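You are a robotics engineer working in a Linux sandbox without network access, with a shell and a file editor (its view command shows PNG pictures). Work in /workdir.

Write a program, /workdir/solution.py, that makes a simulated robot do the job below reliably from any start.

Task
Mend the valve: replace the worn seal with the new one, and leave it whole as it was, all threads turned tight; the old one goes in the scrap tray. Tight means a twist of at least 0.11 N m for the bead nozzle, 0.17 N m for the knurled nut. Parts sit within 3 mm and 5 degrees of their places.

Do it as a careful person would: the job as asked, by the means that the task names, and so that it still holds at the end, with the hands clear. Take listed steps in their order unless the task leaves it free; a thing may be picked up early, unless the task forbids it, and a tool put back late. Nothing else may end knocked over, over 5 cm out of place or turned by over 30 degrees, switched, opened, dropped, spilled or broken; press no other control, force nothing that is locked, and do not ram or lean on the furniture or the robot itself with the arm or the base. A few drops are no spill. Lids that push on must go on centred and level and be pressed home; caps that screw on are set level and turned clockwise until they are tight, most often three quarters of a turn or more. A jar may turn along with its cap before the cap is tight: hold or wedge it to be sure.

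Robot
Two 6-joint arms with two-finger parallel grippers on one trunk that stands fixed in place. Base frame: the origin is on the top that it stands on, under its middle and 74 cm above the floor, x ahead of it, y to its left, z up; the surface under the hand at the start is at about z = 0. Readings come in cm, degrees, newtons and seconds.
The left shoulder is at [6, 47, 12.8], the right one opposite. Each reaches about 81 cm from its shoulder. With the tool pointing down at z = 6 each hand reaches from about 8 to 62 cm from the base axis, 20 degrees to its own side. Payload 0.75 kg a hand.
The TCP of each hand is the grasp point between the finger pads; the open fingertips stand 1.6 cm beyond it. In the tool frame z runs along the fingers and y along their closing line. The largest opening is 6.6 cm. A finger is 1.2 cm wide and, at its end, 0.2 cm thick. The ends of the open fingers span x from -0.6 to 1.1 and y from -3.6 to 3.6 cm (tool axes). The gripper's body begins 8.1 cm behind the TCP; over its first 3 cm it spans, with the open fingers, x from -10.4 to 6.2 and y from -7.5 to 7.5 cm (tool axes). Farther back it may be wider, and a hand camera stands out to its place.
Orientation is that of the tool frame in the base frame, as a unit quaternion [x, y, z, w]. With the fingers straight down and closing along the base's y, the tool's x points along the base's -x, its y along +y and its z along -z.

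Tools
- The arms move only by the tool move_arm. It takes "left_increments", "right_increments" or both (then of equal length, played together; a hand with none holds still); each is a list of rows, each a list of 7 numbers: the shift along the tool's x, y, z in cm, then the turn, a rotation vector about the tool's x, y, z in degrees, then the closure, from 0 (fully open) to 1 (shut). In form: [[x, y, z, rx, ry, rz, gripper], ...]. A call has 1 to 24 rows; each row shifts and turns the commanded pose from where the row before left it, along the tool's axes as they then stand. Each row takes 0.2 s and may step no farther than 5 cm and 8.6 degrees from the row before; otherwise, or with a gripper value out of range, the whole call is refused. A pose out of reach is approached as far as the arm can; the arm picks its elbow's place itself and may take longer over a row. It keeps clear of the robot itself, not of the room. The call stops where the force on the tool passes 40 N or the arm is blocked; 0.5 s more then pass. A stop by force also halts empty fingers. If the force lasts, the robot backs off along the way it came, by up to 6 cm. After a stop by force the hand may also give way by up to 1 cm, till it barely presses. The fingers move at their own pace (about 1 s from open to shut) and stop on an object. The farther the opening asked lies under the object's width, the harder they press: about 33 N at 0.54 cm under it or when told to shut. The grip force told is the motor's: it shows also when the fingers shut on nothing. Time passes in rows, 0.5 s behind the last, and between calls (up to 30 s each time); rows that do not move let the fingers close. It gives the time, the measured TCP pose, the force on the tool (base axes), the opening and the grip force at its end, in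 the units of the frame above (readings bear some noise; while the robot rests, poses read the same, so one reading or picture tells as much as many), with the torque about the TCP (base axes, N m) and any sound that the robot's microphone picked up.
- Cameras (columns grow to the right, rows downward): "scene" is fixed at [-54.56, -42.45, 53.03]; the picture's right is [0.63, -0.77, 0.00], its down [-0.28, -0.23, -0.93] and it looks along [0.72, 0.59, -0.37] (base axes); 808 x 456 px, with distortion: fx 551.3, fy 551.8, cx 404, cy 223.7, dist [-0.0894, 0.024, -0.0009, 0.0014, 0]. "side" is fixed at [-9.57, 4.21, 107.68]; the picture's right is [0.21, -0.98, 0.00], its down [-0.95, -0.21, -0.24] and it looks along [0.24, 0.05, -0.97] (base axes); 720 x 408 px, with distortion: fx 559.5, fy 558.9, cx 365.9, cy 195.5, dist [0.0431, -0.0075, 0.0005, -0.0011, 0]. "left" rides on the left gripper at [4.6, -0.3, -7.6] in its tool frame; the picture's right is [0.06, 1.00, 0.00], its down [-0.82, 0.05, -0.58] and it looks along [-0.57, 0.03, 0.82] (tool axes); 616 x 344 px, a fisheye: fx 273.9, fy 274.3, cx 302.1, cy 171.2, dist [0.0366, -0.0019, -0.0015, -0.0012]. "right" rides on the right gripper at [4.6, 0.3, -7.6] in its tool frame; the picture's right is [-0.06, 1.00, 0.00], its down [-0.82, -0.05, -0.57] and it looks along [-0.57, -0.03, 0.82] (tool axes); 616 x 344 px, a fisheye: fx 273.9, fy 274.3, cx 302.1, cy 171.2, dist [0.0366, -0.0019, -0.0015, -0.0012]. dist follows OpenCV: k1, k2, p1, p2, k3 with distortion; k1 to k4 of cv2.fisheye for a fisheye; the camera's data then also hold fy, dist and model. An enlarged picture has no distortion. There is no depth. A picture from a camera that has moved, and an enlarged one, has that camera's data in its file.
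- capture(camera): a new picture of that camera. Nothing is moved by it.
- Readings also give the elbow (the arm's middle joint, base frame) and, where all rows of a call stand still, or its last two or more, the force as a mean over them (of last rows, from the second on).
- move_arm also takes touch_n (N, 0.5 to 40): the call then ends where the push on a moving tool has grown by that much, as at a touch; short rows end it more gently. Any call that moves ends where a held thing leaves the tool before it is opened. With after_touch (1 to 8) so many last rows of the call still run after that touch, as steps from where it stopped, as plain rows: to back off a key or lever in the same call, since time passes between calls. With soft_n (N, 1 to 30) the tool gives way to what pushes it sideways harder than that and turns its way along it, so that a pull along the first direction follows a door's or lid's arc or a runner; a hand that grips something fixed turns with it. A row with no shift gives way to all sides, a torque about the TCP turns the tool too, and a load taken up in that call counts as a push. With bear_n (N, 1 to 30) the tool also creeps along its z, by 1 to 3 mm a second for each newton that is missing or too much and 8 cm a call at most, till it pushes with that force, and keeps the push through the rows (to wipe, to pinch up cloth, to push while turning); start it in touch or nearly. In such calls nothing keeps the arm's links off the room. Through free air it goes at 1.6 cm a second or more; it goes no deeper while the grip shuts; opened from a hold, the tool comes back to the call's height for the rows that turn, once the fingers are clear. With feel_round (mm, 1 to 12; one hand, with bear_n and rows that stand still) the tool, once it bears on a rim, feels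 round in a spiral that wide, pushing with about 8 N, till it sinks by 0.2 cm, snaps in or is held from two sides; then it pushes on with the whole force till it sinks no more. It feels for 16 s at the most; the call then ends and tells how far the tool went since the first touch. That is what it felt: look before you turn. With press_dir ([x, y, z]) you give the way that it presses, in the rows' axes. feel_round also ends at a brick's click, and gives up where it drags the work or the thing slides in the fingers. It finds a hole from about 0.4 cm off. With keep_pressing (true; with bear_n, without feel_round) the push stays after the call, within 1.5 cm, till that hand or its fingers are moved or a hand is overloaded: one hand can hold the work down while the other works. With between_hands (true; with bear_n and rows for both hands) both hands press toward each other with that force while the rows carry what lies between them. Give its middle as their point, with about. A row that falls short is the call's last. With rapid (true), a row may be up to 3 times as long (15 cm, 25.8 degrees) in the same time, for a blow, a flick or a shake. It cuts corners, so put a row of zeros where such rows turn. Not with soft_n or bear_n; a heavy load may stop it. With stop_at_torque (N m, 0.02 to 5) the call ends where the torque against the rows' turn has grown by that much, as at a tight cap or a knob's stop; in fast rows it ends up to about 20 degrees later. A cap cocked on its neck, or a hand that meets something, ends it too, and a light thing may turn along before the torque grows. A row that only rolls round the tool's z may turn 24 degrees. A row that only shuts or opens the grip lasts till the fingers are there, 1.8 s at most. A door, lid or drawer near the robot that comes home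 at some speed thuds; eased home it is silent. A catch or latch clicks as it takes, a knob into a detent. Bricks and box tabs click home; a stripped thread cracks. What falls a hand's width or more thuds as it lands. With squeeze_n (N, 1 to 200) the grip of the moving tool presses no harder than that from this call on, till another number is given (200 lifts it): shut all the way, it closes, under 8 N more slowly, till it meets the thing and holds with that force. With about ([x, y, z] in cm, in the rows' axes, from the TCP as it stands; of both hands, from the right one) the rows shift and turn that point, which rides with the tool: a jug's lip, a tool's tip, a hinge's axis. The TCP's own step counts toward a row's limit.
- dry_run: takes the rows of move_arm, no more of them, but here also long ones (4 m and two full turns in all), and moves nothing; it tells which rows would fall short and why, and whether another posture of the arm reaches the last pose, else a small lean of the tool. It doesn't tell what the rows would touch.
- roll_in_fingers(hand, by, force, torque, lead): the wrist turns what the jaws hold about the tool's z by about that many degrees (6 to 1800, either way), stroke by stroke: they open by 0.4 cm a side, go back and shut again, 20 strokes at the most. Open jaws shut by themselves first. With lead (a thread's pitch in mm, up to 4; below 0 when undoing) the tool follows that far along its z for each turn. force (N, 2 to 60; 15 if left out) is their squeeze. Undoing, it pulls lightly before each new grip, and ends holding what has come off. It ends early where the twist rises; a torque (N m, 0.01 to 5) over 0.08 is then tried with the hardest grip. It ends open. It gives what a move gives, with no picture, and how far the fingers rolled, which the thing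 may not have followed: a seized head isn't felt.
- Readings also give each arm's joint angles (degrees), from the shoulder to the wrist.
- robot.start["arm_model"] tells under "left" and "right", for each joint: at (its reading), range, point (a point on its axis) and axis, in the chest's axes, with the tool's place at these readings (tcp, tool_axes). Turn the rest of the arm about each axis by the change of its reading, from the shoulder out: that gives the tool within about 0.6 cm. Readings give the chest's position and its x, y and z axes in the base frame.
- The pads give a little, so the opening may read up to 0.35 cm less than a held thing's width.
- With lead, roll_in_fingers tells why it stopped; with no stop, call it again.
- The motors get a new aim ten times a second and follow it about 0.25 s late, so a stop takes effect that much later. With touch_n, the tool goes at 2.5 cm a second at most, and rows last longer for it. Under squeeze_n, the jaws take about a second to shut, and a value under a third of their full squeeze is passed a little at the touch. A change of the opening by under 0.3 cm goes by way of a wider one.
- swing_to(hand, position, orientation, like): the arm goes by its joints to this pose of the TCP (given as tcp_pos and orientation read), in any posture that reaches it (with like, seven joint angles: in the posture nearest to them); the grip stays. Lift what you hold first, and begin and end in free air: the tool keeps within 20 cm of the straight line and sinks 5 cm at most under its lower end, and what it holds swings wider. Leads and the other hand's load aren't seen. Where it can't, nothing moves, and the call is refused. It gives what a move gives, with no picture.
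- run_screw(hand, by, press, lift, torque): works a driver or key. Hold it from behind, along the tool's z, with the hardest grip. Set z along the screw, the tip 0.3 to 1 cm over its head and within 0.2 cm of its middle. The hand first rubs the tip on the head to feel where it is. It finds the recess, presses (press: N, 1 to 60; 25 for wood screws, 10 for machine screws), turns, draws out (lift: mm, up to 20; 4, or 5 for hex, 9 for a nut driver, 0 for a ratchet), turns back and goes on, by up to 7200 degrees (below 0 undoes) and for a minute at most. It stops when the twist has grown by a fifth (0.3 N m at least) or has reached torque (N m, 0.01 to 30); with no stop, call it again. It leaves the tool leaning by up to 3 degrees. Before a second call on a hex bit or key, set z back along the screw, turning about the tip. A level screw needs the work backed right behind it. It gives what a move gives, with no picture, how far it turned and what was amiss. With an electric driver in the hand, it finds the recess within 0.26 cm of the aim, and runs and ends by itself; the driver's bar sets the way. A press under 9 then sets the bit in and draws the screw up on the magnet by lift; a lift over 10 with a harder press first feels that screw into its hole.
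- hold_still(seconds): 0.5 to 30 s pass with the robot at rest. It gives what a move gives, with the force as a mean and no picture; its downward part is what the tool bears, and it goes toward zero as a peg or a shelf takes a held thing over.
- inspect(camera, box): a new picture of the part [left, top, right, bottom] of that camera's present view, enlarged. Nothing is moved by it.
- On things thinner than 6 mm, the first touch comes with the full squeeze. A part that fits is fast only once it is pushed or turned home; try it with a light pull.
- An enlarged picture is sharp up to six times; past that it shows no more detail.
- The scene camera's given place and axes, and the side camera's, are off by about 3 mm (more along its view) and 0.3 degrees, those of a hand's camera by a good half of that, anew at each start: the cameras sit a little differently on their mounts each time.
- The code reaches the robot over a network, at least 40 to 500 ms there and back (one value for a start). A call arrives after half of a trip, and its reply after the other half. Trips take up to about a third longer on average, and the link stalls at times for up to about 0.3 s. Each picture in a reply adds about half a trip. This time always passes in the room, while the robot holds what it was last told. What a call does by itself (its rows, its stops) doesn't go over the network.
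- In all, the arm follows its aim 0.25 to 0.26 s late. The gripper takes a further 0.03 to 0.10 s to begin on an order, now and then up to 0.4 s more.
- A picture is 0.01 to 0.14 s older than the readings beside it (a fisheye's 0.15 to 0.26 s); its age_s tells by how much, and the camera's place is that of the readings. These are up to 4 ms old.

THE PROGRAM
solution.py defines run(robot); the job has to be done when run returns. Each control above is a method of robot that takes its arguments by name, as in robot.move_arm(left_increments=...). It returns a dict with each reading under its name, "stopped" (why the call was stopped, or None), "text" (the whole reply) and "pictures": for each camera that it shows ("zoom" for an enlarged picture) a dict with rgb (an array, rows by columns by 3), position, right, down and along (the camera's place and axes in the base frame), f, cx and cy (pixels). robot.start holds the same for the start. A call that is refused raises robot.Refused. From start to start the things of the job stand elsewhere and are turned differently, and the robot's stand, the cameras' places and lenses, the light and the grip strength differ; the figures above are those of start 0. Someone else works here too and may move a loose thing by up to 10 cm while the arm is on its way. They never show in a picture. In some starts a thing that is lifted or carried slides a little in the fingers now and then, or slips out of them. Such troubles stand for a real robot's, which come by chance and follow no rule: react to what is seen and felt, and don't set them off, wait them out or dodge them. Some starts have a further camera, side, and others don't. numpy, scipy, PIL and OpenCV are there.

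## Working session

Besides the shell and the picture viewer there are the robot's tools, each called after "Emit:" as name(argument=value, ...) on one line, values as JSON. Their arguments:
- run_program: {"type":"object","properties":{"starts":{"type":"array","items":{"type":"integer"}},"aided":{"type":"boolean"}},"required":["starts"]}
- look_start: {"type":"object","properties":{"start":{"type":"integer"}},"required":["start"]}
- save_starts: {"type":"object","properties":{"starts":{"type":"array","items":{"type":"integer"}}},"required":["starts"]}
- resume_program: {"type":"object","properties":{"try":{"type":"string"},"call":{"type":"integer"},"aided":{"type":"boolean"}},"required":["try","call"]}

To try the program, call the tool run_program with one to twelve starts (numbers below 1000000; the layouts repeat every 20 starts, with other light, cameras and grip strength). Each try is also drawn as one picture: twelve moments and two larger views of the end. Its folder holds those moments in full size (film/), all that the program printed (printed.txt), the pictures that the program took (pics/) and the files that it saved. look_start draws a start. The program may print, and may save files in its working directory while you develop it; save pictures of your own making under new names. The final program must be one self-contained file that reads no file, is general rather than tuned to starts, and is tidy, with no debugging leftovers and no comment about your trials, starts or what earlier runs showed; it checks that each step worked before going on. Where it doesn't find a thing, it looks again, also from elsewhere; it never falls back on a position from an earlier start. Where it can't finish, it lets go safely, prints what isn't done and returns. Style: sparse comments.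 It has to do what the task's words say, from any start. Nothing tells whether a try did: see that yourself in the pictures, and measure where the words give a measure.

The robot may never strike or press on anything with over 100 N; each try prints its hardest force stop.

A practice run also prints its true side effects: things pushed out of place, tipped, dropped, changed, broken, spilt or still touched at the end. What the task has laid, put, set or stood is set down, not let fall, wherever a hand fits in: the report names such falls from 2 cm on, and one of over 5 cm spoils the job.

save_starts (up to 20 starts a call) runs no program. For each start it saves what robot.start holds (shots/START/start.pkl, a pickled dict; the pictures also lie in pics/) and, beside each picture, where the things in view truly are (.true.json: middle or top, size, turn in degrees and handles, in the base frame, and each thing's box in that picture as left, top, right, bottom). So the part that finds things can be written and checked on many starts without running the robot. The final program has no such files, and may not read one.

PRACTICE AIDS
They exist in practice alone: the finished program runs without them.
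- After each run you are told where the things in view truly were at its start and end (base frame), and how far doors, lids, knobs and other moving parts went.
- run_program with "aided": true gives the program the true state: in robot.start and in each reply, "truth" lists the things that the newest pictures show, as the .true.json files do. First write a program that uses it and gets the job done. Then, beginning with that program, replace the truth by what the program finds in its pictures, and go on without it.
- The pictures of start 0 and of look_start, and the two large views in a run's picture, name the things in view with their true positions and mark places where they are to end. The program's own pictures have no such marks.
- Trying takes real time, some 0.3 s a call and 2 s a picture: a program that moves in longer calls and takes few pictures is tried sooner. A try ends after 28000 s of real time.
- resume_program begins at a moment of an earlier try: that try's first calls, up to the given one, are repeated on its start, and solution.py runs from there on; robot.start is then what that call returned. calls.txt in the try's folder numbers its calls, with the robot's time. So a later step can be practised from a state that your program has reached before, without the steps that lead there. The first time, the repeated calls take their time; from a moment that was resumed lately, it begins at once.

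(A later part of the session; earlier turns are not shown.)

```bash
cd /workdir && wc -l src/*.py && cat src/a_geo.py src/b_vis.py
```

```text
  245 src/a_geo.py
  212 src/b_vis.py
  242 src/c_arm.py
  239 src/d_bench.py
  327 src/e_job.py
 1265 total
"""Replace the worn seal of the valve. Lengths in cm, angles in degrees.

Things are placed in the valve's frame: origin on the table under the needle,
y along the two studs, x away from the robot.
"""
import functools
import itertools

import cv2
import numpy as np
from scipy.optimize import least_squares
from scipy.spatial.transform import Rotation


# ---------------------------------------------------------------- poses

def pose(x=0., y=0., z=0., rx=0., ry=0., rz=0.):
    T = np.eye(4)
    T[:3, :3] = cv2.Rodrigues(np.radians([rx, ry, rz]).astype(float))[0]
    T[:3, 3] = x, y, z
    return T


def vector(T):
    return np.r_[T[:3, 3], Rotation.from_matrix(T[:3, :3]).as_rotvec(degrees=True)]


def inv(T):
    U = np.eye(4)
    U[:3, :3] = T[:3, :3].T
    U[:3, 3] = -U[:3, :3] @ T[:3, 3]
    return U


def apply(T, P):
    return np.asarray(P, float) @ T[:3, :3].T + T[:3, 3]


def nudged(T, e):
    """T shifted by e[:3] and turned in place by e[3:], along the outer axes."""
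    U = pose(*e)
    U[:3, :3] = U[:3, :3] @ T[:3, :3]
    U[:3, 3] += T[:3, 3]
    return U


def raised(T, by):
    return pose(z=by) @ T


def turned(T, by):
    return nudged(T, np.array([0, 0, 0, 0, 0, by]))


def offset(A, B):
    """The nudge that takes B to A."""
    turn = Rotation.from_matrix(A[:3, :3] @ B[:3, :3].T).as_rotvec(degrees=True)
    return np.r_[A[:3, 3] - B[:3, 3], turn]


def down(x, y, z, yaw, lean=0.):
    """Tool pointing down, or leaning so that it points away from its camera."""
    return pose(x, y, z, rz=yaw) @ pose(ry=180 - lean)


def heading(T):
    return np.degrees(np.arctan2(-T[0, 1], T[1, 1]))


def wrap(a):
    return (a + 180) % 360 - 180


def tilt(T):
    return angle(T[:3, 2], (0, 0, 1))


def angle(a, b):
    return np.degrees(np.arccos(np.clip(np.dot(a, b), -1, 1)))


def grid(*axes):
    return np.array(list(itertools.product(*axes)), float)


def spread(reach, step):
    n = int(round(reach / step))
    return np.array(sorted(np.arange(-n, n + 1) * step, key=abs))


# ---------------------------------------------------------------- shapes

def line(a, b, step):
    d = np.subtract(b, a)
    length = np.linalg.norm(d) + 1e-9
    n = max(1, int(round(length / step)))
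    return np.c_[a + np.outer((np.arange(n) + .5) / n, d), np.tile(d / length, (n, 1))]


def circle(x, y, z, r, step):
    a = np.linspace(0, 2 * np.pi, max(16, int(2 * np.pi * r / step)), endpoint=False)
    return np.c_[x + r * np.cos(a), y + r * np.sin(a), z + 0 * a, -np.sin(a), np.cos(a), 0 * a]


class Block:
    """Solid between two rectangles (x0, x1, y0, y1) at the heights z0 and z1."""

    def __init__(self, z0, z1, first, second=None):
        C = self.corners = np.array([(r[i], r[j], z) for r, z in ((first, z0), (second or first, z1))
                                     for i, j in ((0, 2), (1, 2), (1, 3), (0, 3))], float)
        faces = np.array([(0, 1, 2), (4, 5, 6), (0, 1, 4), (1, 2, 5), (2, 3, 6), (3, 0, 7)])
        A = C[faces[:, 0]]
        N = np.cross(C[faces[:, 1]] - A, C[faces[:, 2]] - A)
        N *= (np.sign(((A - C.mean(0)) * N).sum(1)) / np.linalg.norm(N, axis=1))[:, None]
        self.normals, self.levels = N, (N * A).sum(1)

    def gap(self, P):
        return (P @ self.normals.T - self.levels).max(1)

    def span(self, eye, rays):
        rate = rays @ self.normals.T + 1e-12
        t = (self.levels - self.normals @ eye) / rate
        return np.where(rate < 0, t, -np.inf).max(1), np.where(rate > 0, t, np.inf).min(1)

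    def edges(self, eye, step):
        C = self.corners
        return np.vstack([line(C[a], C[b], step) for i in range(4)
                          for a, b in ((i, (i + 1) % 4), (i + 4, (i + 1) % 4 + 4), (i, i + 4))])


class Cone:
    """Solid of revolution with the radius r0 at z0 and r1 at z1."""

    def __init__(self, z0, z1, r0, r1=None, x=0., y=0.):
        self.z0, self.z1, self.r0, self.r1, self.x, self.y = z0, z1, r0, r1 or r0, x, y
        self.slope = (self.r1 - r0) / (z1 - z0)
        self.corners = self.rims(np.inf)[:, :3]

    def rims(self, step):
        return np.vstack([circle(self.x, self.y, z, r, step)
                          for z, r in ((self.z0, self.r0), (self.z1, self.r1))])

    def aside(self, P):
        return np.hypot(P[:, 0] - self.x, P[:, 1] - self.y) - self.r0 - self.slope * (P[:, 2] - self.z0)

    def gap(self, P):
        return np.maximum(self.aside(P), np.maximum(self.z0 - P[:, 2], P[:, 2] - self.z1))

    def span(self, eye, rays):
        o, r = eye[:2] - (self.x, self.y), self.r0 + self.slope * (eye[2] - self.z0)
        rise = rays[:, 2] + 1e-12
        widen = self.slope * rise
        a = (rays[:, :2] ** 2).sum(1) - widen ** 2 + 1e-12
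        b = rays[:, :2] @ o - r * widen
        square = b * b - a * (o @ o - r * r)
        root = np.sqrt(np.maximum(square, 0))
        ends = (self.z0 - eye[2]) / rise, (self.z1 - eye[2]) / rise
        enter = np.where((a > 0) | (widen > 0), (-b - root) / a, -np.inf)
        leave = np.where((a > 0) | (widen < 0), (-b + root) / a, np.inf)
        enter = np.where(square > 0, np.maximum(enter, np.minimum(*ends)), np.inf)
        return enter, np.minimum(leave, np.maximum(*ends))

    def edges(self, eye, step):
        found = [self.rims(step)]
        o = eye[:2] - (self.x, self.y)
        c = (self.r0 + self.slope * (eye[2] - self.z0)) / (np.linalg.norm(o) + 1e-9)
        if abs(c) < 1:
            for a in np.arctan2(o[1], o[0]) + np.array([-1, 1]) * np.arccos(c):
                found.append(line(*[np.array([self.x + r * np.cos(a), self.y + r * np.sin(a), z])
                                    for z, r in ((self.z0, self.r0), (self.z1, self.r1))], step))
        return np.vstack(found)


class Shape:
    """Solids with holes through them; the extras take room but give no edges to fit."""

    def __init__(self, solids, holes=(), extras=()):
        self.sharp, self.holes, self.solids = solids, holes, [*solids, *extras]
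        self.corners = np.vstack([s.corners for s in self.solids])
        self.middle = (self.corners.min(0) + self.corners.max(0)) / 2
        self.radius = np.linalg.norm(self.corners - self.middle, axis=1).max()
        self.points = np.vstack([self.corners] + [s.edges(np.array([0, 0, 99.]), 1.)[:, :3] for s in self.solids])

    def gap(self, P):
        return np.min([s.gap(P) for s in self.solids], axis=0)

    def edges(self, eye, step):
        return np.vstack([s.edges(eye, step) for s in self.sharp] + [h.rims(step) for h in self.holes])

    def hides(self, eye, P):
        far = np.linalg.norm(P - eye, axis=1)
        rays = (P - eye) / far[:, None]
        hidden = np.zeros(len(P), bool)
        for solid in self.solids:
            enter, leave = solid.span(eye, rays)
            i = np.flatnonzero((enter < leave - .02) & (enter > 0) & (enter < far - .04))
            for hole in self.holes:
                ends = [eye + rays[i] * t[i, None] for t in (enter, np.minimum(leave, far))]
                i = i[np.maximum(hole.aside(ends[0]), hole.aside(ends[1])) > .01]
            hidden[i] = True
        return hidden


def rect(a, b):
    return -a, a, -b, b


STUD = 4.6
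STAND = Shape(
    [Block(0, .97, rect(4.94, 8.44)), Cone(.97, 5.5, 2.73), Block(5.5, 7, rect(2.85, 5.76)),
     Cone(7, 10.6, .25)]
    + [Cone(.97, 1.08, .7, x=x, y=y) for x, y in grid((-3.8, 3.8), (-7.3, 7.3))]
    + [c for y in (-STUD, STUD) for c in (Cone(7, 13.1, .3, y=y), Cone(13.1, 13.25, .3, .19, y=y))],
    extras=[Block(1.8, 4.8, (-4.3, -2.6, -.6, .6)), Cone(10.6, 11, .25, .05)])
SEAL = Shape([Cone(0, .53, 1.305), Cone(.53, 1.855, 1.), Cone(1.855, 2, 1., .91)], [Cone(0, 2, .3)])
SEAT = Shape([Cone(0, 2.23, 1.), Cone(2.23, 2.4, 1., .89)], [Cone(0, 2.4, .32)])
NUT = Shape([Cone(0, .77, .72), Cone(.77, 2, 1.235, 1.173)], [Cone(0, 2, .34)])
HOUSING = Shape([Block(0, 3.2, rect(1.975, 5.78))],
                [Cone(.62, 3.2, 1.09)] + [Cone(0, 3.2, .4, y=y) for y in (-STUD, STUD)],
                [Block(1., 2.6, (-3.6, -1.98, -3.7, -2.1))])
PLATE = Shape([Block(0, 1.8, rect(1.98, 5.79)), Cone(1.8, 3.31, 1.046), Cone(3.31, 3.53, 1.046, .8),
               Cone(3.53, 6.83, .8, .35)], [Cone(0, 1.8, .4, y=y) for y in (-STUD, STUD)])
TRAY = Shape([Block(0, .4, rect(5, 6.5))]
             + [Block(.4, 2.5, r) for r in ((-5, -4.6, -6.5, 6.5), (4.6, 5, -6.5, 6.5),
                                            (-4.6, 4.6, -6.5, -6.1), (-4.6, 4.6, 6.1, 6.5))])
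LEAFLET = Shape([Block(0, 26.5, (0, 19.3, -21, 21), (19.1, 19.3, -21, 21))])
POLE = Shape([Cone(0, 10, 4.6), Block(10, 60, (-3, 2.5, -2.5, 2.5), (-14, -2, -5, 5))])
WRIST = Shape([Block(-20, -8.1, (-10.4, 6.2, -7.5, 7.5)), Block(-8.1, -5.8, (-2.6, 7, -2.5, 2.5))])


@functools.lru_cache(None)
def fingers(width):
    w = width / 2
    return Shape([Block(-6, 1.6, (-2.6, 2.5, w + .5, w + 4.3), (-.25, .85, w, w + .25)),
                  Block(-6, 1.6, (-2.6, 2.5, -w - 4.3, -w - .5), (-.25, .85, -w - .25, -w))])


def clearance(these, those):
    """The least gap between two lists of (shape, pose)."""
    least = np.inf
    for (a, A), (b, B) in itertools.product(these, those):
        between = inv(B) @ A
        if np.linalg.norm(apply(between, a.middle) - b.middle) - a.radius - b.radius < min(least, 5):
            least = min(least, b.gap(apply(between, a.points)).min(), a.gap(apply(inv(between), b.points)).min())
    return least


# ---------------------------------------------------------------- pictures

def ramp(x, zero, one):
    return np.clip((x - zero) / (one - zero), 0, 1)


# Colours by log red/green, log blue/green and log brightness, each less the table's.
TINTS = {
    'table': lambda r, b, l: ramp(np.hypot(r, b), .11, .06),
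    'blue': lambda r, b, l: ramp(b - r, .15, .4),
    'red': lambda r, b, l: ramp(r, .45, .7),
    'green': lambda r, b, l: ramp(-r - b, .5, .9),
    'teal': lambda r, b, l: ramp(np.hypot(r - .02, b + .13), .1, .05),
    'paper': lambda r, b, l: ramp(l, .15, .35) * ramp(r - b, 0, .08),
    'steel': lambda r, b, l: ramp(r - b, .1, .2) * ramp(r - b, .5, .42) * ramp(l, -.9, -.6),
    'black': lambda r, b, l: ramp(r - b, .1, .2) * ramp(r - b, .5, .42) * ramp(l, .2, 0),
    'brown': lambda r, b, l: ramp(r, .17, .23) * ramp(r, .6, .5) * ramp(r + b, -.17, -.11) * ramp(b, -.15, -.2),
    'brass': lambda r, b, l: ramp(r, .08, .15) * ramp(r + b, -.06, -.14),
}


BENCH = grid(range(8, 45, 2), range(-38, 40, 2), [0])


def camera_pose(picture):
    T = pose(*picture['position'])
    T[:3, :3] = Rotation.from_matrix(np.array([picture[k] for k in ('right', 'down', 'along')]).T).as_matrix()
    return T


class View:
    """A picture with its camera's pose, and the (shape, pose) pairs that hide a part of it."""

    def __init__(self, picture, camera, screens=()):
        self.camera, self.screens = camera, list(screens)
        self.f, self.centre = picture['f'], np.array([picture['cx'], picture['cy']])
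        rgb = picture['rgb'].astype(np.float32)
        if picture.get('dist') is not None:
            K = np.array([[self.f, 0, self.centre[0]], [0, self.f, self.centre[1]], [0, 0, 1]])
            rgb = cv2.undistort(rgb, K, np.array(picture['dist'], float))
        self.size = np.array(rgb.shape[1::-1])
        r, g, b = np.moveaxis(np.log(cv2.GaussianBlur(rgb, (0, 0), 1.) + 4), 2, 0)
        self.colour = np.dstack([r - g, b - g, g])
        self.grey = cv2.GaussianBlur(np.sqrt(rgb + 8), (0, 0), .8)
        self.table = self.ridges = self.tool = self.joints = None

    def correct(self, motion):
        """Move the camera so that what seemed displaced by this motion is in its place."""
        back = inv(motion)
        self.camera, self.tool = back @ self.camera, back @ self.tool
        self.screens = [(shape, back @ T) for shape, T in self.screens]

    def project(self, P):
        Q = apply(inv(self.camera), P)
        return Q[..., :2] / np.maximum(Q[..., 2:], .05) * self.f + self.centre

    def onto(self, uv, z):
        ray = self.camera[:3, :3] @ np.r_[(uv - self.centre) / self.f, 1]
        return self.camera[:3, 3] + ray * (z - self.camera[2, 3]) / min(ray[2], -.05)

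    def inside(self, uv):
        return ((uv > 3) & (uv < self.size - 4)).all(-1)

    def read(self, image, P):
        uv = self.project(P)
        u, v = np.moveaxis(np.clip(np.round(uv), 0, self.size - 1).astype(int), -1, 0)
        return image[v, u], self.inside(uv)

    def open_to(self, P, others=()):
        free = self.inside(self.project(P))
        for shape, T in [*self.screens, *others]:
            U = inv(T)
            free[free] = ~shape.hides(apply(U, self.camera[:3, 3]), apply(U, P[free]))
        return free

    def sample_table(self, P, known=None):
        """Take the table's colour from the points P, most of which lie bare."""
        colours = self.read(self.colour, P[self.open_to(P)])[0]
        if known is None:
            blueness = colours[:, 1] - colours[:, 0]
            self.table = np.median(colours[blueness >= np.median(blueness)], 0)
        else:
            alike = colours[np.linalg.norm(colours[:, :2] - known[:2], axis=1) < .08]
            self.table = np.median(alike, 0) if len(alike) > 10 else known

    def tint(self, name):
        return TINTS[name](*np.moveaxis(self.colour - self.table, 2, 0)).astype(np.float32)

    def mask(self, things, grow=0):
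        image = np.zeros(self.size[::-1], np.uint8)
        for shape, T in things:
            for solid in shape.solids:
                P = apply(T, np.vstack([solid.corners, solid.edges(np.array([0, 0, 99.]), 2.)[:, :3]]))
                P = P[apply(inv(self.camera), P)[:, 2] > .5]
                if len(P) > 2:
                    cv2.fillConvexPoly(image, cv2.convexHull(np.round(self.project(P)).astype(np.int32)), 1)
        return cv2.dilate(image, np.ones((2 * grow + 1,) * 2, np.uint8)) > 0

    def outline(self, things, others=()):
        """The visible points of the things' edges, with their directions."""
        found = []
        for shape, T in things:
            eye = apply(inv(T), self.camera[:3, 3])
            E = shape.edges(eye, np.clip(7 * np.linalg.norm(eye - shape.middle) / self.f, .12, 1.))
            found.append(np.c_[apply(T, E[:, :3]), E[:, 3:] @ T[:3, :3].T])
        E = np.vstack(found)
        return E[self.open_to(E[:, :3], [*things, *others])]

    def seek(self, things, pivot, nudges, others=()):
        """Which of these motions about the pivot puts the things' edges on the picture's, and how well."""
        if self.ridges is None:
            gx, gy = (cv2.Sobel(self.grey, cv2.CV_32F, *d) / 8 for d in ((1, 0), (0, 1)))
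            full = np.sqrt((gx ** 2 + gy ** 2).sum(2))
            self.ridges = np.array([cv2.GaussianBlur(
                (np.linalg.norm(gx * np.cos(a) + gy * np.sin(a), axis=2) / (full + 1e-3)) ** 8 * full / (full + .3),
                (0, 0), 2.) for a in np.arange(8) * np.pi / 8])
        E = self.outline(things, others)
        if len(E) < 10:
            return np.eye(4), 0.
        E = E[::len(E) // 300 + 1]
        motions = np.tile(np.eye(4), (len(nudges), 1, 1))
        motions[:, :3, :3] = Rotation.from_rotvec(nudges[:, 3:], degrees=True).as_matrix()
        motions[:, :3, 3] = nudges[:, :3]
        motions = pivot @ motions @ inv(pivot)
        scores = []
        for some in np.array_split(motions, len(motions) // 500 + 1):
            uv, ahead = (self.project(P @ some[:, :3, :3].transpose(0, 2, 1) + some[:, None, :3, 3])
                         for P in (E[:, :3], E[:, :3] + .01 * E[:, 3:]))
            d = ahead - uv
            way = np.round(np.arctan2(d[..., 0], -d[..., 1]) * 8 / np.pi).astype(int) % 8
            u, v = np.moveaxis(np.clip(np.round(uv), 0, self.size - 1).astype(int), -1, 0)
            scores.append((self.ridges[way, v, u] * self.inside(uv)).mean(1))
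        scores = np.concatenate(scores)
        return motions[scores.argmax()], scores.max()

    def snap(self, uv, normals, width):
        """How far the nearest edge lies along each normal, and how sure that is."""
        d = np.arange(-np.ceil(2.5 * width + 2), 2.5 * width + 3, .5)
        X = uv[:, None] + normals[:, None] * d[:, None]
        along = normals[:, None, ::-1] * (-1, 1)
        shade = sum(cv2.remap(self.grey, (X + k * along).astype(np.float32), None, cv2.INTER_LINEAR,
                              borderMode=cv2.BORDER_REPLICATE) for k in (-1.5, 0, 1.5)) / 3
        G = np.linalg.norm(shade[:, 2:] - shade[:, :-2], axis=2)
        before, here, after = G[:, :-2], G[:, 1:-1], G[:, 2:]
        peak = (here > before) & (here >= after) & (here > .12)
        d = d[2:-2] + peak * .25 * (before - after) / np.minimum(before - 2 * here + after, -1e-6)
        weight = peak * here / (here + .5) * np.exp(-.5 * (d / width) ** 2)
        total = weight.sum(1)
        return (weight * d).sum(1) / (total + 1e-9), total / (total + .15)

    def fit(self, things, pivot, play, start=np.eye(4), others=(), widths=(4, 3, 2, 1.5, 1, 1)):
        """The motion that lays the things' edges on the picture's, and the share of them that is found.

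        play tells how large the motion may be, along and about the pivot's axes.
        """
        motion = lambda x: pivot @ pose(*x) @ inv(pivot)
        x, stiff = vector(inv(pivot) @ start @ pivot), 1 / np.square(play)
        for width in widths:
            M = motion(x)
            E = self.outline([(shape, M @ T) for shape, T in things], others)
            if len(E) < 10:
                return M, 0.
            P, ahead = apply(inv(M), E[:, :3]), apply(inv(M), E[:, :3] + .01 * E[:, 3:])
            for _ in range(2):
                uv = self.project(apply(motion(x), P))
                normals = (self.project(apply(motion(x), ahead)) - uv)[:, ::-1] * (-1, 1)
                normals /= np.linalg.norm(normals, axis=1)[:, None] + 1e-12
                miss, sure = self.snap(uv, normals, width)
                J = np.array([((self.project(apply(motion(x + d), P)) - uv) * normals).sum(1) / 1e-3
                              for d in np.eye(6) * 1e-3])
                W = J * sure / (1 + width ** 2)
                x = x + np.linalg.solve(W @ J.T + np.diag(stiff), W @ miss - stiff * x)
        return motion(x), sure.mean()

    def share(self, tint, shape, T, others=()):
        """How much of a shape's visible outline has its colour."""
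        area = self.mask([(shape, T)]) & ~self.mask([*self.screens, *others])
        return self.tint(tint)[area].mean() if area.sum() > 30 else 0.

    def agreement(self, tint, P, places):
        """For each (x, y, yaw), how much the points P of a thing standing there have a colour."""
        c, s = np.cos(np.radians(places[:, 2:])), np.sin(np.radians(places[:, 2:]))
        Q = np.stack([places[:, :1] + c * P[:, 0] - s * P[:, 1], places[:, 1:2] + s * P[:, 0] + c * P[:, 1],
                      0 * c + P[:, 2]], -1)
        value, inside = self.read(self.tint(tint), Q)
        return (value * inside).mean(1)


def valve_score(view, places):
    plate = grid((-1.2, 1.2), (-5, -3, -1.8, 1.8, 3, 5), (11, 12))
    body = grid((-2, 0, 2), (-2, 0, 2), (2, 3.5))
    base = grid((-4.2, 4.2), (-6, -3, 3, 6), (1,))
    return (view.agreement('blue', plate, places) * (.15 + view.agreement('red', body, places))
            * (.15 + view.agreement('teal', base, places)))


def leaflet_score(view, places):
    slope = lambda heights, ys: np.array([(z * .72, y, z) for z, y in grid(heights, ys)])
    face = np.vstack([slope((.7, 4, 9, 14, 19, 25), (-20, -14, -7, 0, 7, 14, 20)), slope((.7,), range(-17, 18, 7))])
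    around = np.vstack([grid((-.8,), range(-20, 21, 5), (0,)), slope((1, 5, 10, 15), (-22, 22))])
    return view.agreement('paper', face, places) - .6 * view.agreement('paper', around, places)


def best_place(views, score, places, steps):
    """The (x, y, yaw) that suits the pictures best, refined from a grid of these steps."""
    for scale in (.5, .2, 0):
        scores = sum(score(view, places) for view in views)
        best = places[scores.argmax()]
        places = best + scale * grid(*[spread(3, 1)] * 3) * steps
    return best, scores.max()
```

```bash
cd /workdir && cat src/c_arm.py src/d_bench.py
```

```text
# ---------------------------------------------------------------- arms

class Trouble(Exception):
    """A step did not work."""


class Slipped(Trouble):
    """The held part is no longer between the fingers."""


OPEN = 6.6
NEAR, WIDE = (150, 10, 450, 200), (60, 0, 556, 250)


class Arm:
    """One arm. Its joints' offsets and its camera's seat are learnt from sightings of the valve."""

    def __init__(self, robot, side):
        self.robot, self.side, self.reply = robot, side, robot.start
        model, chest = robot.start['arm_model'][side], pose(*robot.start['chest position'])
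        chest[:3, :3] = np.transpose(robot.start['chest axes'])
        moving = [i for i, (low, high) in enumerate(model['range']) if high > low]
        self.zero, self.limits, points, axes = (np.array(model[k])[moving] for k in ('at', 'range', 'point', 'axis'))
        self.points = apply(chest, points)
        self.axes = axes @ chest[:3, :3].T / np.linalg.norm(axes, axis=1)[:, None]
        self.tip = pose(*apply(chest, model['tcp']))
        self.tip[:3, :3] = Rotation.from_matrix(chest[:3, :3] @ np.transpose(model['tool_axes'])).as_matrix()
        self.yaw = -90 * np.sign(self.points[0, 1])
        self.frame = self.first_frame = np.eye(4)
        self.learnt, self.sightings = np.zeros(15), []
        self.lens = self.table = self.held = self.grasp = None
        self.aim, self.closure, self.idle = self.reading(), 1 - min(self.get('gripper_width') / OPEN, 1), np.zeros(2)

    def get(self, name):
        return self.reply[f'{self.side}_{name}']

    def reading(self):
        T = pose(*self.get('tcp_pos'))
        T[:3, :3] = Rotation.from_quat(self.get('orientation')).as_matrix()
        return T

    # -- kinematics

    def chain(self, q):
        T, axes, points = np.eye(4), [], []
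        for axis, point, turn in zip(self.axes, self.points, q - self.zero):
            axes.append(T[:3, :3] @ axis)
            points.append(apply(T, point))
            joint = pose(0, 0, 0, *(axis * turn))
            joint[:3, 3] = point - joint[:3, :3] @ point
            T = T @ joint
        return T @ self.tip, np.array(axes), np.array(points)

    def place(self, q):
        return self.chain(q)[0]

    def joints(self, T):
        q = self.zero
        for _ in range(40):
            here, axes, points = self.chain(q)
            miss = offset(T, here)
            if abs(miss).max() < 1e-3:
                break
            J = np.c_[np.radians(np.cross(axes, here[:3, 3] - points)), axes]
            change = np.linalg.solve(J @ J.T + 1e-4 * np.eye(6), J @ miss)
            q = q + change * min(1, 25 / abs(change).max())
        return wrap(q)

    def bend(self, T):
        """How far the elbow is from straight with the tool at T; below zero out of reach."""
        shoulder, elbow, wrist = self.points[[1, 2, 4]]
        stretched = np.linalg.norm(elbow - shoulder) + np.linalg.norm(wrist - elbow)
        share = np.linalg.norm(apply(self.frame @ T @ inv(self.tip), wrist) - shoulder) / stretched
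        return 2 * np.degrees(np.arccos(share)) - max(self.learnt[2], 0) if share < 1 else 100 * (1 - share)

    def reaches(self, T, bend=17):
        if self.bend(T) < bend:
            return False
        q = self.joints(self.frame @ T) - self.learnt[:6]
        return (q > self.limits[:, 0] + 3).all() and (q < self.limits[:, 1] - 3).all()

    def eased(self, T):
        """T, leaned away from the shoulder if the arm cannot reach it otherwise."""
        x, y = T[:2, 3] - self.shoulder()
        for lean in np.arange(0, 30, .5):
            U = nudged(T, np.array([0, 0, 0, y, -x, 0]) * lean / np.hypot(x, y))
            if self.bend(U) > 18:
                break
        return U

    def between(self, A, B):
        """Poses from A to B, turning the way that the wrist can."""
        out = np.degrees(np.arctan2(*(B[:2, 3] - self.shoulder())[::-1]))
        yaws = [out + wrap(heading(T) - out) for T in (A, B)]
        A, B = (turned(T, -yaw) for T, yaw in zip((A, B), yaws))
        change, turn = offset(B, A), yaws[1] - yaws[0]
        n = int(max(np.linalg.norm(change[:3]) / 2.4, (np.linalg.norm(change[3:]) + abs(turn)) / 7.5)) + 1
        return [self.eased(turned(nudged(A, change * k), yaws[0] + turn * k)) for k in np.arange(1, n + 1) / n]

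    def true(self, reading):
        return inv(self.frame) @ self.place(self.joints(reading) + self.learnt[:6])

    def as_read(self, T):
        return self.place(self.joints(self.frame @ T) - self.learnt[:6])

    def tool(self):
        return self.true(self.reading())

    def shoulder(self):
        return apply(inv(self.frame), self.points[0])[:2]

    def hand(self, T, width=None):
        """The fingers and what they hold."""
        width = self.get('gripper_width') if width is None else width
        return [(fingers(round(width, 1)), T)] + ([(self.held.shape, T @ self.grasp)] if self.held else [])

    # -- camera

    def look(self, box=NEAR):
        self.reply = self.robot.hold_still(seconds=.5)
        picture = self.robot.inspect(camera=self.side, box=list(box))['pictures']['zoom']
        if self.lens is None:
            self.lens = inv(self.reading()) @ camera_pose(picture)
        reading = camera_pose(picture) @ inv(self.lens)
        tool = self.true(reading)
        view = View(picture, tool @ self.lens @ pose(*self.learnt[6:12]), self.hand(tool))
        view.joints, view.tool = self.joints(reading), tool
        view.sample_table(apply(inv(self.frame), BENCH), self.table)
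        if self.table is None:
            self.table = view.table
        return view

    def learn(self, view):
        self.sightings = self.sightings[:4] + self.sightings[4:][-7:] + [(view.joints, view.camera)]
        frame = lambda x: self.first_frame @ pose(x[12], x[13], rz=x[14])
        doubt = np.repeat([3, .15, .2, .7], [6, 3, 3, 3])

        def misses(x):
            before, after = inv(frame(x) @ pose(z=11)), self.lens @ pose(*x[6:12])
            return np.concatenate([x / doubt] + [
                vector(before @ self.place(q + x[:6]) @ after @ inv(camera) @ pose(z=11)) / np.repeat([.04, .15], 3)
                for q, camera in self.sightings])

        self.learnt = least_squares(misses, self.learnt, loss='soft_l1', f_scale=2, max_nfev=15).x
        self.frame = frame(self.learnt)

    # -- moves

    def send(self, rows, **options):
        for i in range(0, len(rows), 24):
            some = [[float(x) for x in row] for row in rows[i:i + 24]]
            self.reply = self.robot.move_arm(**{f'{self.side}_increments': some}, **options)
            for row in some:
                self.aim, self.closure = self.aim @ pose(*row[:6]), row[6]
            stop = self.reply['stopped']
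            if stop:
                self.aim = self.reading()
            if self.held and ('left the tool' in (stop or '') or self.get('gripper_width') < .6 * self.held.width):
                raise Slipped(f'the {self.held.name} slipped out of the fingers')
            if stop:
                raise Trouble(f'the {self.side} arm was stopped')

    def through(self, readings, pace=2.5):
        rows, A = [], self.aim
        for B in readings:
            change = offset(B, A)
            n = int(max(np.linalg.norm(change[:3]) / pace, np.linalg.norm(change[3:]) / 8)) + 1
            for _ in range(n):
                ahead = nudged(A, change / n)
                rows.append([*vector(inv(A) @ ahead), self.closure])
                A = ahead
        self.send(rows)

    def follow(self, poses):
        self.through([raised(self.as_read(T), .5) for T in poses])

    def shift(self, change, pace=2.5):
        wanted = self.as_read(nudged(self.tool(), change))
        self.through([nudged(self.aim, offset(wanted, self.reading()))], pace)

    def settle(self, T, within=.15):
        for _ in range(8):
            miss = offset(self.eased(T), self.tool())
            if abs(miss[:3]).max() > 5 or abs(miss[3:]).max() > 15:
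                raise Trouble(f'the {self.side} arm fell short')
            if np.hypot(*miss[:2]) < within and abs(miss[2]) < 2.5 * within and abs(miss[3:]).max() < 5 * within:
                break
            self.shift(.8 * miss)

    def load(self):
        """The upward push on the tool and the torque about the fingers' closing line, since the last tare."""
        return np.array([self.get('force')[2], self.reading()[:3, 1] @ self.get('wrist_torque')]) - self.idle

    def tare(self):
        self.idle = self.idle + self.load()

    def advance(self, T, step):
        """One step up or down toward T that also steers back onto its line."""
        here = self.tool()
        z = np.clip(T[2, 3], here[2, 3] - step, here[2, 3] + step)
        self.shift(offset(self.eased(raised(T, z - T[2, 3])), here) * [.5, .5, 1, .5, .5, .5], max(.2, step / 2))

    def lower(self, T, step=1., push=np.inf, torque=np.inf):
        """Sink to T; False where something bears harder than this on the way."""
        hardest = self.load()[0] + 18
        for _ in range(int((self.tool()[2, 3] - T[2, 3] + 3) / step) + 8):
            if self.tool()[2, 3] - T[2, 3] < .1:
                return True
            self.advance(raised(T, -.05), step)
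            if self.load()[0] > min(push, hardest) or abs(self.load()[1]) > torque:
                break
        return False

    def lift(self, T, step=.7, pull=15):
        """Rise to T; False where the tool is held back."""
        self.tare()
        for _ in range(int((T[2, 3] - self.tool()[2, 3] + 3) / step) + 8):
            before = self.tool()[2, 3]
            if T[2, 3] - before < .3:
                return True
            self.advance(raised(T, .3), step)
            if self.load()[0] < -pull and self.tool()[2, 3] - before < step / 2:
                break
        return False

    def wiggle(self, shift, turn):
        a = np.linspace(0, 2 * np.pi, 17)
        way = np.c_[shift * np.cos(a), shift * np.sin(a), 0 * a, 0 * a, 0 * a, turn * np.sin(2 * a)]
        self.send([[*row, self.closure] for row in np.diff(np.vstack([0 * way[0], way, 0 * way[0]]), axis=0)])

    def rolling(self, turn, width):
        """Rows that set the fingers' opening and then roll clockwise."""
        closure, n = 1 - width / OPEN, int(np.ceil(abs(turn) / 24))
        return [[0] * 6 + [closure]] * int(closure != self.closure or not n) + [[0] * 5 + [turn / (n or 1), closure]] * n

    def grip(self, width=0., squeeze=200):
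        self.send([[0] * 6 + [1 - width / OPEN]] * (1 if width else 2), squeeze_n=squeeze)

    def twist(self):
        return self.get('wrist_torque')[2]


# ---------------------------------------------------------------- the bench

class Thing:
    """width, grip: the fingers' gap on it and the TCP's height over its foot.
    home: its pose in the valve. entry: the height at which it meets the valve on the way there."""

    def __init__(self, name, shape, tint=None, width=0., grip=0., home=None, entry=0.):
        self.name, self.shape, self.tint, self.width, self.grip = name, shape, tint, width, grip
        self.home, self.entry, self.pose = home, entry, home
        self.long = shape.radius > 3
        self.height = shape.corners[:, 2].max()
        self.opening = width + 1.3

    def on_valve(self):
        return self.pose is not None and self.pose[2, 3] > 5

    def seated(self):
        if self.pose is None:
            return False
        miss = offset(self.pose, self.home)
        return abs(miss[:3]).max() < .3 and tilt(self.pose) < 3 and (abs(miss[5]) < 4 or not self.long)


class Bench:
    """Where things are, and how the arms look at them and move among them."""

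    def __init__(self, robot):
        self.robot, self.arm = robot, None
        self.arms = [Arm(robot, 'right'), Arm(robot, 'left')]
        self.nuts = [Thing('knurled nut', NUT, 'black', 2.4, 2.1, pose(0, y, 12), 13.25) for y in (-STUD, STUD)]
        self.plate = Thing('nozzle plate', PLATE, 'blue', 3.97, 2., pose(z=10.2), 13.25)
        self.seat = Thing('needle seat', SEAT, 'brass', 1.95, 2.9, pose(z=9), 11)
        self.housing = Thing('valve housing', HOUSING, 'steel', 3.96, 2.4, pose(z=7), 13.25)
        self.worn = Thing('worn seal', SEAL, 'brown', 1.93, 2.35, pose(z=7), 11)
        self.seal = Thing('new seal', SEAL, 'green', 1.93, 2.35, pose(z=7), 11)
        self.seal.pose = None
        self.tray, self.leaflet, self.pole = Thing('scrap tray', TRAY, 'red'), Thing('leaflet', LEAFLET), Thing('pole', POLE)
        self.things = [*self.nuts, self.plate, self.seat, self.housing, self.worn, self.seal,
                       self.tray, self.leaflet, self.pole]

    def placed(self, *but):
        return [(STAND, pose())] + [(t.shape, t.pose) for t in self.things if t.pose is not None and t not in but]

    def valve(self):
        return [(STAND, pose())] + [(t.shape, t.pose) for t in self.things if t.on_valve()]

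    # -- seeing

    def fixed_views(self, frame):
        views = []
        for name in ('scene', 'side'):
            if name in self.robot.start['pictures']:
                picture = self.robot.capture(camera=name)['pictures'][name]
                views.append(View(picture, inv(frame) @ camera_pose(picture)))
                views[-1].sample_table(apply(inv(frame), BENCH))
        return views

    def find_valve(self):
        views = self.fixed_views(pose())
        x, y, yaw = best_place(views, valve_score, grid(range(8, 50), range(-30, 31), spread(30, 15)), (1, 1, 10))[0]
        T, fits = pose(x, y, rz=yaw), []
        things = [(shape, T @ U) for shape, U in self.valve()]
        for view in views:
            M = view.seek(things, T, grid(spread(4, .25), spread(4, .25), [0], [0], [0], spread(12, 3)))[0]
            fits.append(view.fit(things, T, [3, 3, .3, .3, .3, 10], M, widths=(2, 1.5, 1, 1)))
        M, quality = max(fits, key=lambda fit: fit[1])
        if quality < .55:
            return False
        frame = pose(*(M @ T)[:2, 3], rz=heading(M @ T))
        for arm in self.arms:
            arm.frame = arm.first_frame = frame
        self.pole.pose = inv(frame)
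        return True

    def find_leaflet(self, view):
        places = grid(range(2, 40, 2), range(-40, 41, 2), spread(45, 5))
        (x, y, yaw), score = best_place([view, *self.fixed_views(self.arm.frame)], leaflet_score, places, (2, 2, 5))
        if score > .6:
            self.leaflet.pose = pose(x, y, rz=yaw)

    def sight(self, view, doubt=0):
        """Correct the view and the arm by the valve's edges. doubt: degrees that the camera may be off."""
        things, M = self.valve(), np.eye(4)
        if doubt:
            turns = grid([0], [0], spread(1, 1), spread(doubt, .5), spread(doubt, .5), spread(.6 * doubt, 2))
            M = view.seek(things, view.camera, turns)[0]
        M, quality = view.fit(things, pose(z=11), np.repeat([.3, 1], 3) * (1 + doubt), M,
                              widths=(6, 4, 3, 2, 1.5, 1, 1))
        if quality > .55:
            view.correct(M)
            self.arm.learn(view)
        return quality > .55

    def spot(self, view, thing, T, reach=1.):
        """Look for a thing near the pose T, and note where it is."""
        things, others, pivot = [(thing.shape, T)], self.placed(thing), pose(*T[:3, 3])
        across, turns = spread(reach, max(.08, reach / 20)), spread(6 * reach, 1.5) if thing.long else [0]
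        M = view.seek(things, pivot, grid(across, across, [0], [0], [0], turns), others)[0]
        M, quality = view.fit(things, pivot, [reach, reach, .4, .7, .7, 5 * reach if thing.long else .1], M, others)
        found = quality > .5 and view.share(thing.tint, thing.shape, M @ T, others) > .15
        if found:
            thing.pose = M @ T
        return found

    def hints(self, view, thing):
        """Poses at which a patch of the thing's colour and size lies on the table, the likeliest first."""
        coloured = (view.tint(thing.tint) > .5) & ~view.mask(view.screens + self.placed(thing), 2)
        count, labels = cv2.connectedComponents(coloured.astype(np.uint8))
        hints = []
        for label in np.flatnonzero(np.bincount(labels.ravel())[1:] > 20) + 1:
            uv = np.argwhere(labels == label)[:, ::-1]
            P = np.array([view.onto(p, min(thing.height, 3) * .7)[:2] for p in uv[::len(uv) // 200 + 1]])
            middle, _, yaw = cv2.minAreaRect(P.astype(np.float32))
            x, y, _ = apply(self.arm.frame, [*middle, 0])
            for turn in (0, 90) if thing.long else (-yaw,):
                T = pose(*middle, rz=yaw + turn)
                area = view.mask([(thing.shape, T)])
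                overlap = (area & (labels == label)).sum() / (area | (labels == label)).sum()
                if -5 < x < 65 and abs(y) < 58 and overlap > .15:
                    hints.append((overlap, T))
        return [T for _, T in sorted(hints, key=lambda hint: -hint[0])]

    def measure(self, view):
        """Find how the held part sits in the fingers."""
        arm = self.arm
        things, view.screens = view.screens[1:], view.screens[:1]
        pivot = view.tool @ pose(.3, 0, .8)
        play = [1, .15, 1, .7, 10, .7 if arm.held.long else .1]
        slid = view.seek(things, pivot, grid(spread(1, .1), [0], spread(1, .1), [0], spread(20, 2.5), [0]))[0]
        kept, other = (view.fit(things, pivot, play, start) for start in (np.eye(4), slid))
        M, quality = other if other[1] > kept[1] + .02 else kept
        if quality < .45:
            raise Trouble(f'the {arm.held.name} sits badly in the fingers')
        arm.grasp = inv(view.tool) @ M @ things[0][1]
        view.screens = arm.hand(view.tool)

    # -- moving

    def room(self, arm, T, *but, width=None):
        return clearance(arm.hand(T, width) + [(WRIST, T)], self.placed(*but))

    def travel(self, goal, within=.3):
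        """Go up as far as needed, across, and down to the goal."""
        arm = self.arm
        start, way = arm.tool(), None
        needed = min(1.5, self.room(arm, start) - .1, self.room(arm, arm.eased(goal)) - .1)
        middle = (start[:2, 3] + goal[:2, 3]) / 2
        for via in [None, *sorted(grid(spread(12, 6), spread(12, 6)), key=np.linalg.norm)[1:]]:
            for z in np.arange(min(start[2, 3], goal[2, 3]), max(start[2, 3], goal[2, 3], 26) + 1.5, 1.5):
                A, B = (raised(T, max(z - T[2, 3], 0)) for T in (start, goal))
                stops = [A, B] if via is None else [A, pose(*middle + via, z) @ pose(*-B[:3, 3]) @ B, B]
                legs = [arm.between(a, b) for a, b in zip(stops, stops[1:])]
                if all(self.room(arm, T) > needed for leg in legs for T in leg[::-1]) \
                        and all(arm.reaches(T) for leg in legs for T in leg[::-3]):
                    way = A, legs, B
                    break
            if way:
                break
        else:
            raise Trouble(f'the {arm.side} arm has no free way')
        A, legs, B = way
        if A[2, 3] > start[2, 3]:
            arm.follow(arm.between(start, raised(A, .6)))
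            arm.settle(raised(A, .3), .4)
        for leg in legs:
            arm.follow(leg)
        if B[2, 3] > goal[2, 3]:
            arm.settle(B, .4)
            arm.follow(arm.between(B, goal))
        arm.settle(goal, within)

    def rest(self, arm):
        self.arm = arm
        self.travel(inv(arm.frame) @ down(28, -44 * np.sign(arm.yaw), 30, 0), 1.)

    def use(self, arm):
        """Make this the working arm, with the other out of its way."""
        if arm is not self.arm:
            self.rest(next(other for other in self.arms if other is not arm))
            self.arm = arm
        if len(arm.sightings) < 4:
            self.calibrate()

    def aiming(self, target, z, yaw):
        """A tool pose at the height z whose camera looks at the target, backed off as far as the reach asks."""
        arm = self.arm
        for back in range(0, 30, 2):
            away = arm.shoulder() - target[:2]
            xy = target[:2] + back * away / np.linalg.norm(away)
            if back:
                yaw += np.clip(wrap(np.degrees(np.arctan2(*-away[::-1])) - yaw), -8, 8)
            T = down(*xy, z, yaw) @ pose(.3 * (z - target[2]) - 1)
            if arm.reaches(T, 25) and self.room(arm, T) > 3:
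                return T
        raise Trouble(f'the {arm.side} arm finds no place to look from')

    def calibrate(self):
        arm = self.arm
        arm.grip(OPEN)
        for z, turn in ((29, -90), (24, -40), (23, 45), (22, 0), (26, 0), (26, -60), (25, 20)):
            self.travel(self.aiming(np.array([0, 0, 10.]), z, arm.yaw + turn * np.sign(arm.yaw)), 1.)
            if self.sight(arm.look(), 4 if arm.sightings else 10) and self.leaflet.pose is None:
                self.find_leaflet(arm.look(WIDE))
            if len(arm.sightings) >= 4:
                return
        raise Trouble(f'the {arm.side} hand does not see the valve')

    def nearest(self, T):
        """The working arm if it reaches T with ease, else the one that reaches it better."""
        if self.arm and self.arm.bend(T) > 32:
            return self.arm
        return max(self.arms, key=lambda arm: round(arm.bend(T), 1))

    def search(self, thing):
        """Find a thing on the table: near its last place, in the fixed cameras, then from above the whole bench."""
        last, thing.pose = thing.pose, None

        def seen_from(target):
            if not self.arm.held:
                self.use(self.nearest(down(*target[:2], 12, 0)))
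            self.travel(self.aiming(np.array([*target[:2], 1.]), 16, self.arm.yaw), 1.)
            view = self.arm.look(WIDE)
            for T in self.hints(view, thing)[:3]:
                self.travel(self.aiming(np.array([*T[:2, 3], 1.]), 12, self.arm.yaw), 1.)
                if self.spot(self.arm.look(), thing, T, 2.):
                    return True
            return False

        if last is not None and seen_from(last[:3, 3]):
            return
        for view in self.fixed_views(self.arm.frame):
            if any(seen_from(T[:3, 3]) for T in self.hints(view, thing)[:2]):
                return
        for x, y in ((18, -25), (35, -25), (15, 0), (35, 25), (18, 25)):
            if seen_from(apply(inv(self.arm.frame), [x, y, 0])):
                return
        raise Trouble(f'the {thing.name} is nowhere to be seen')
```

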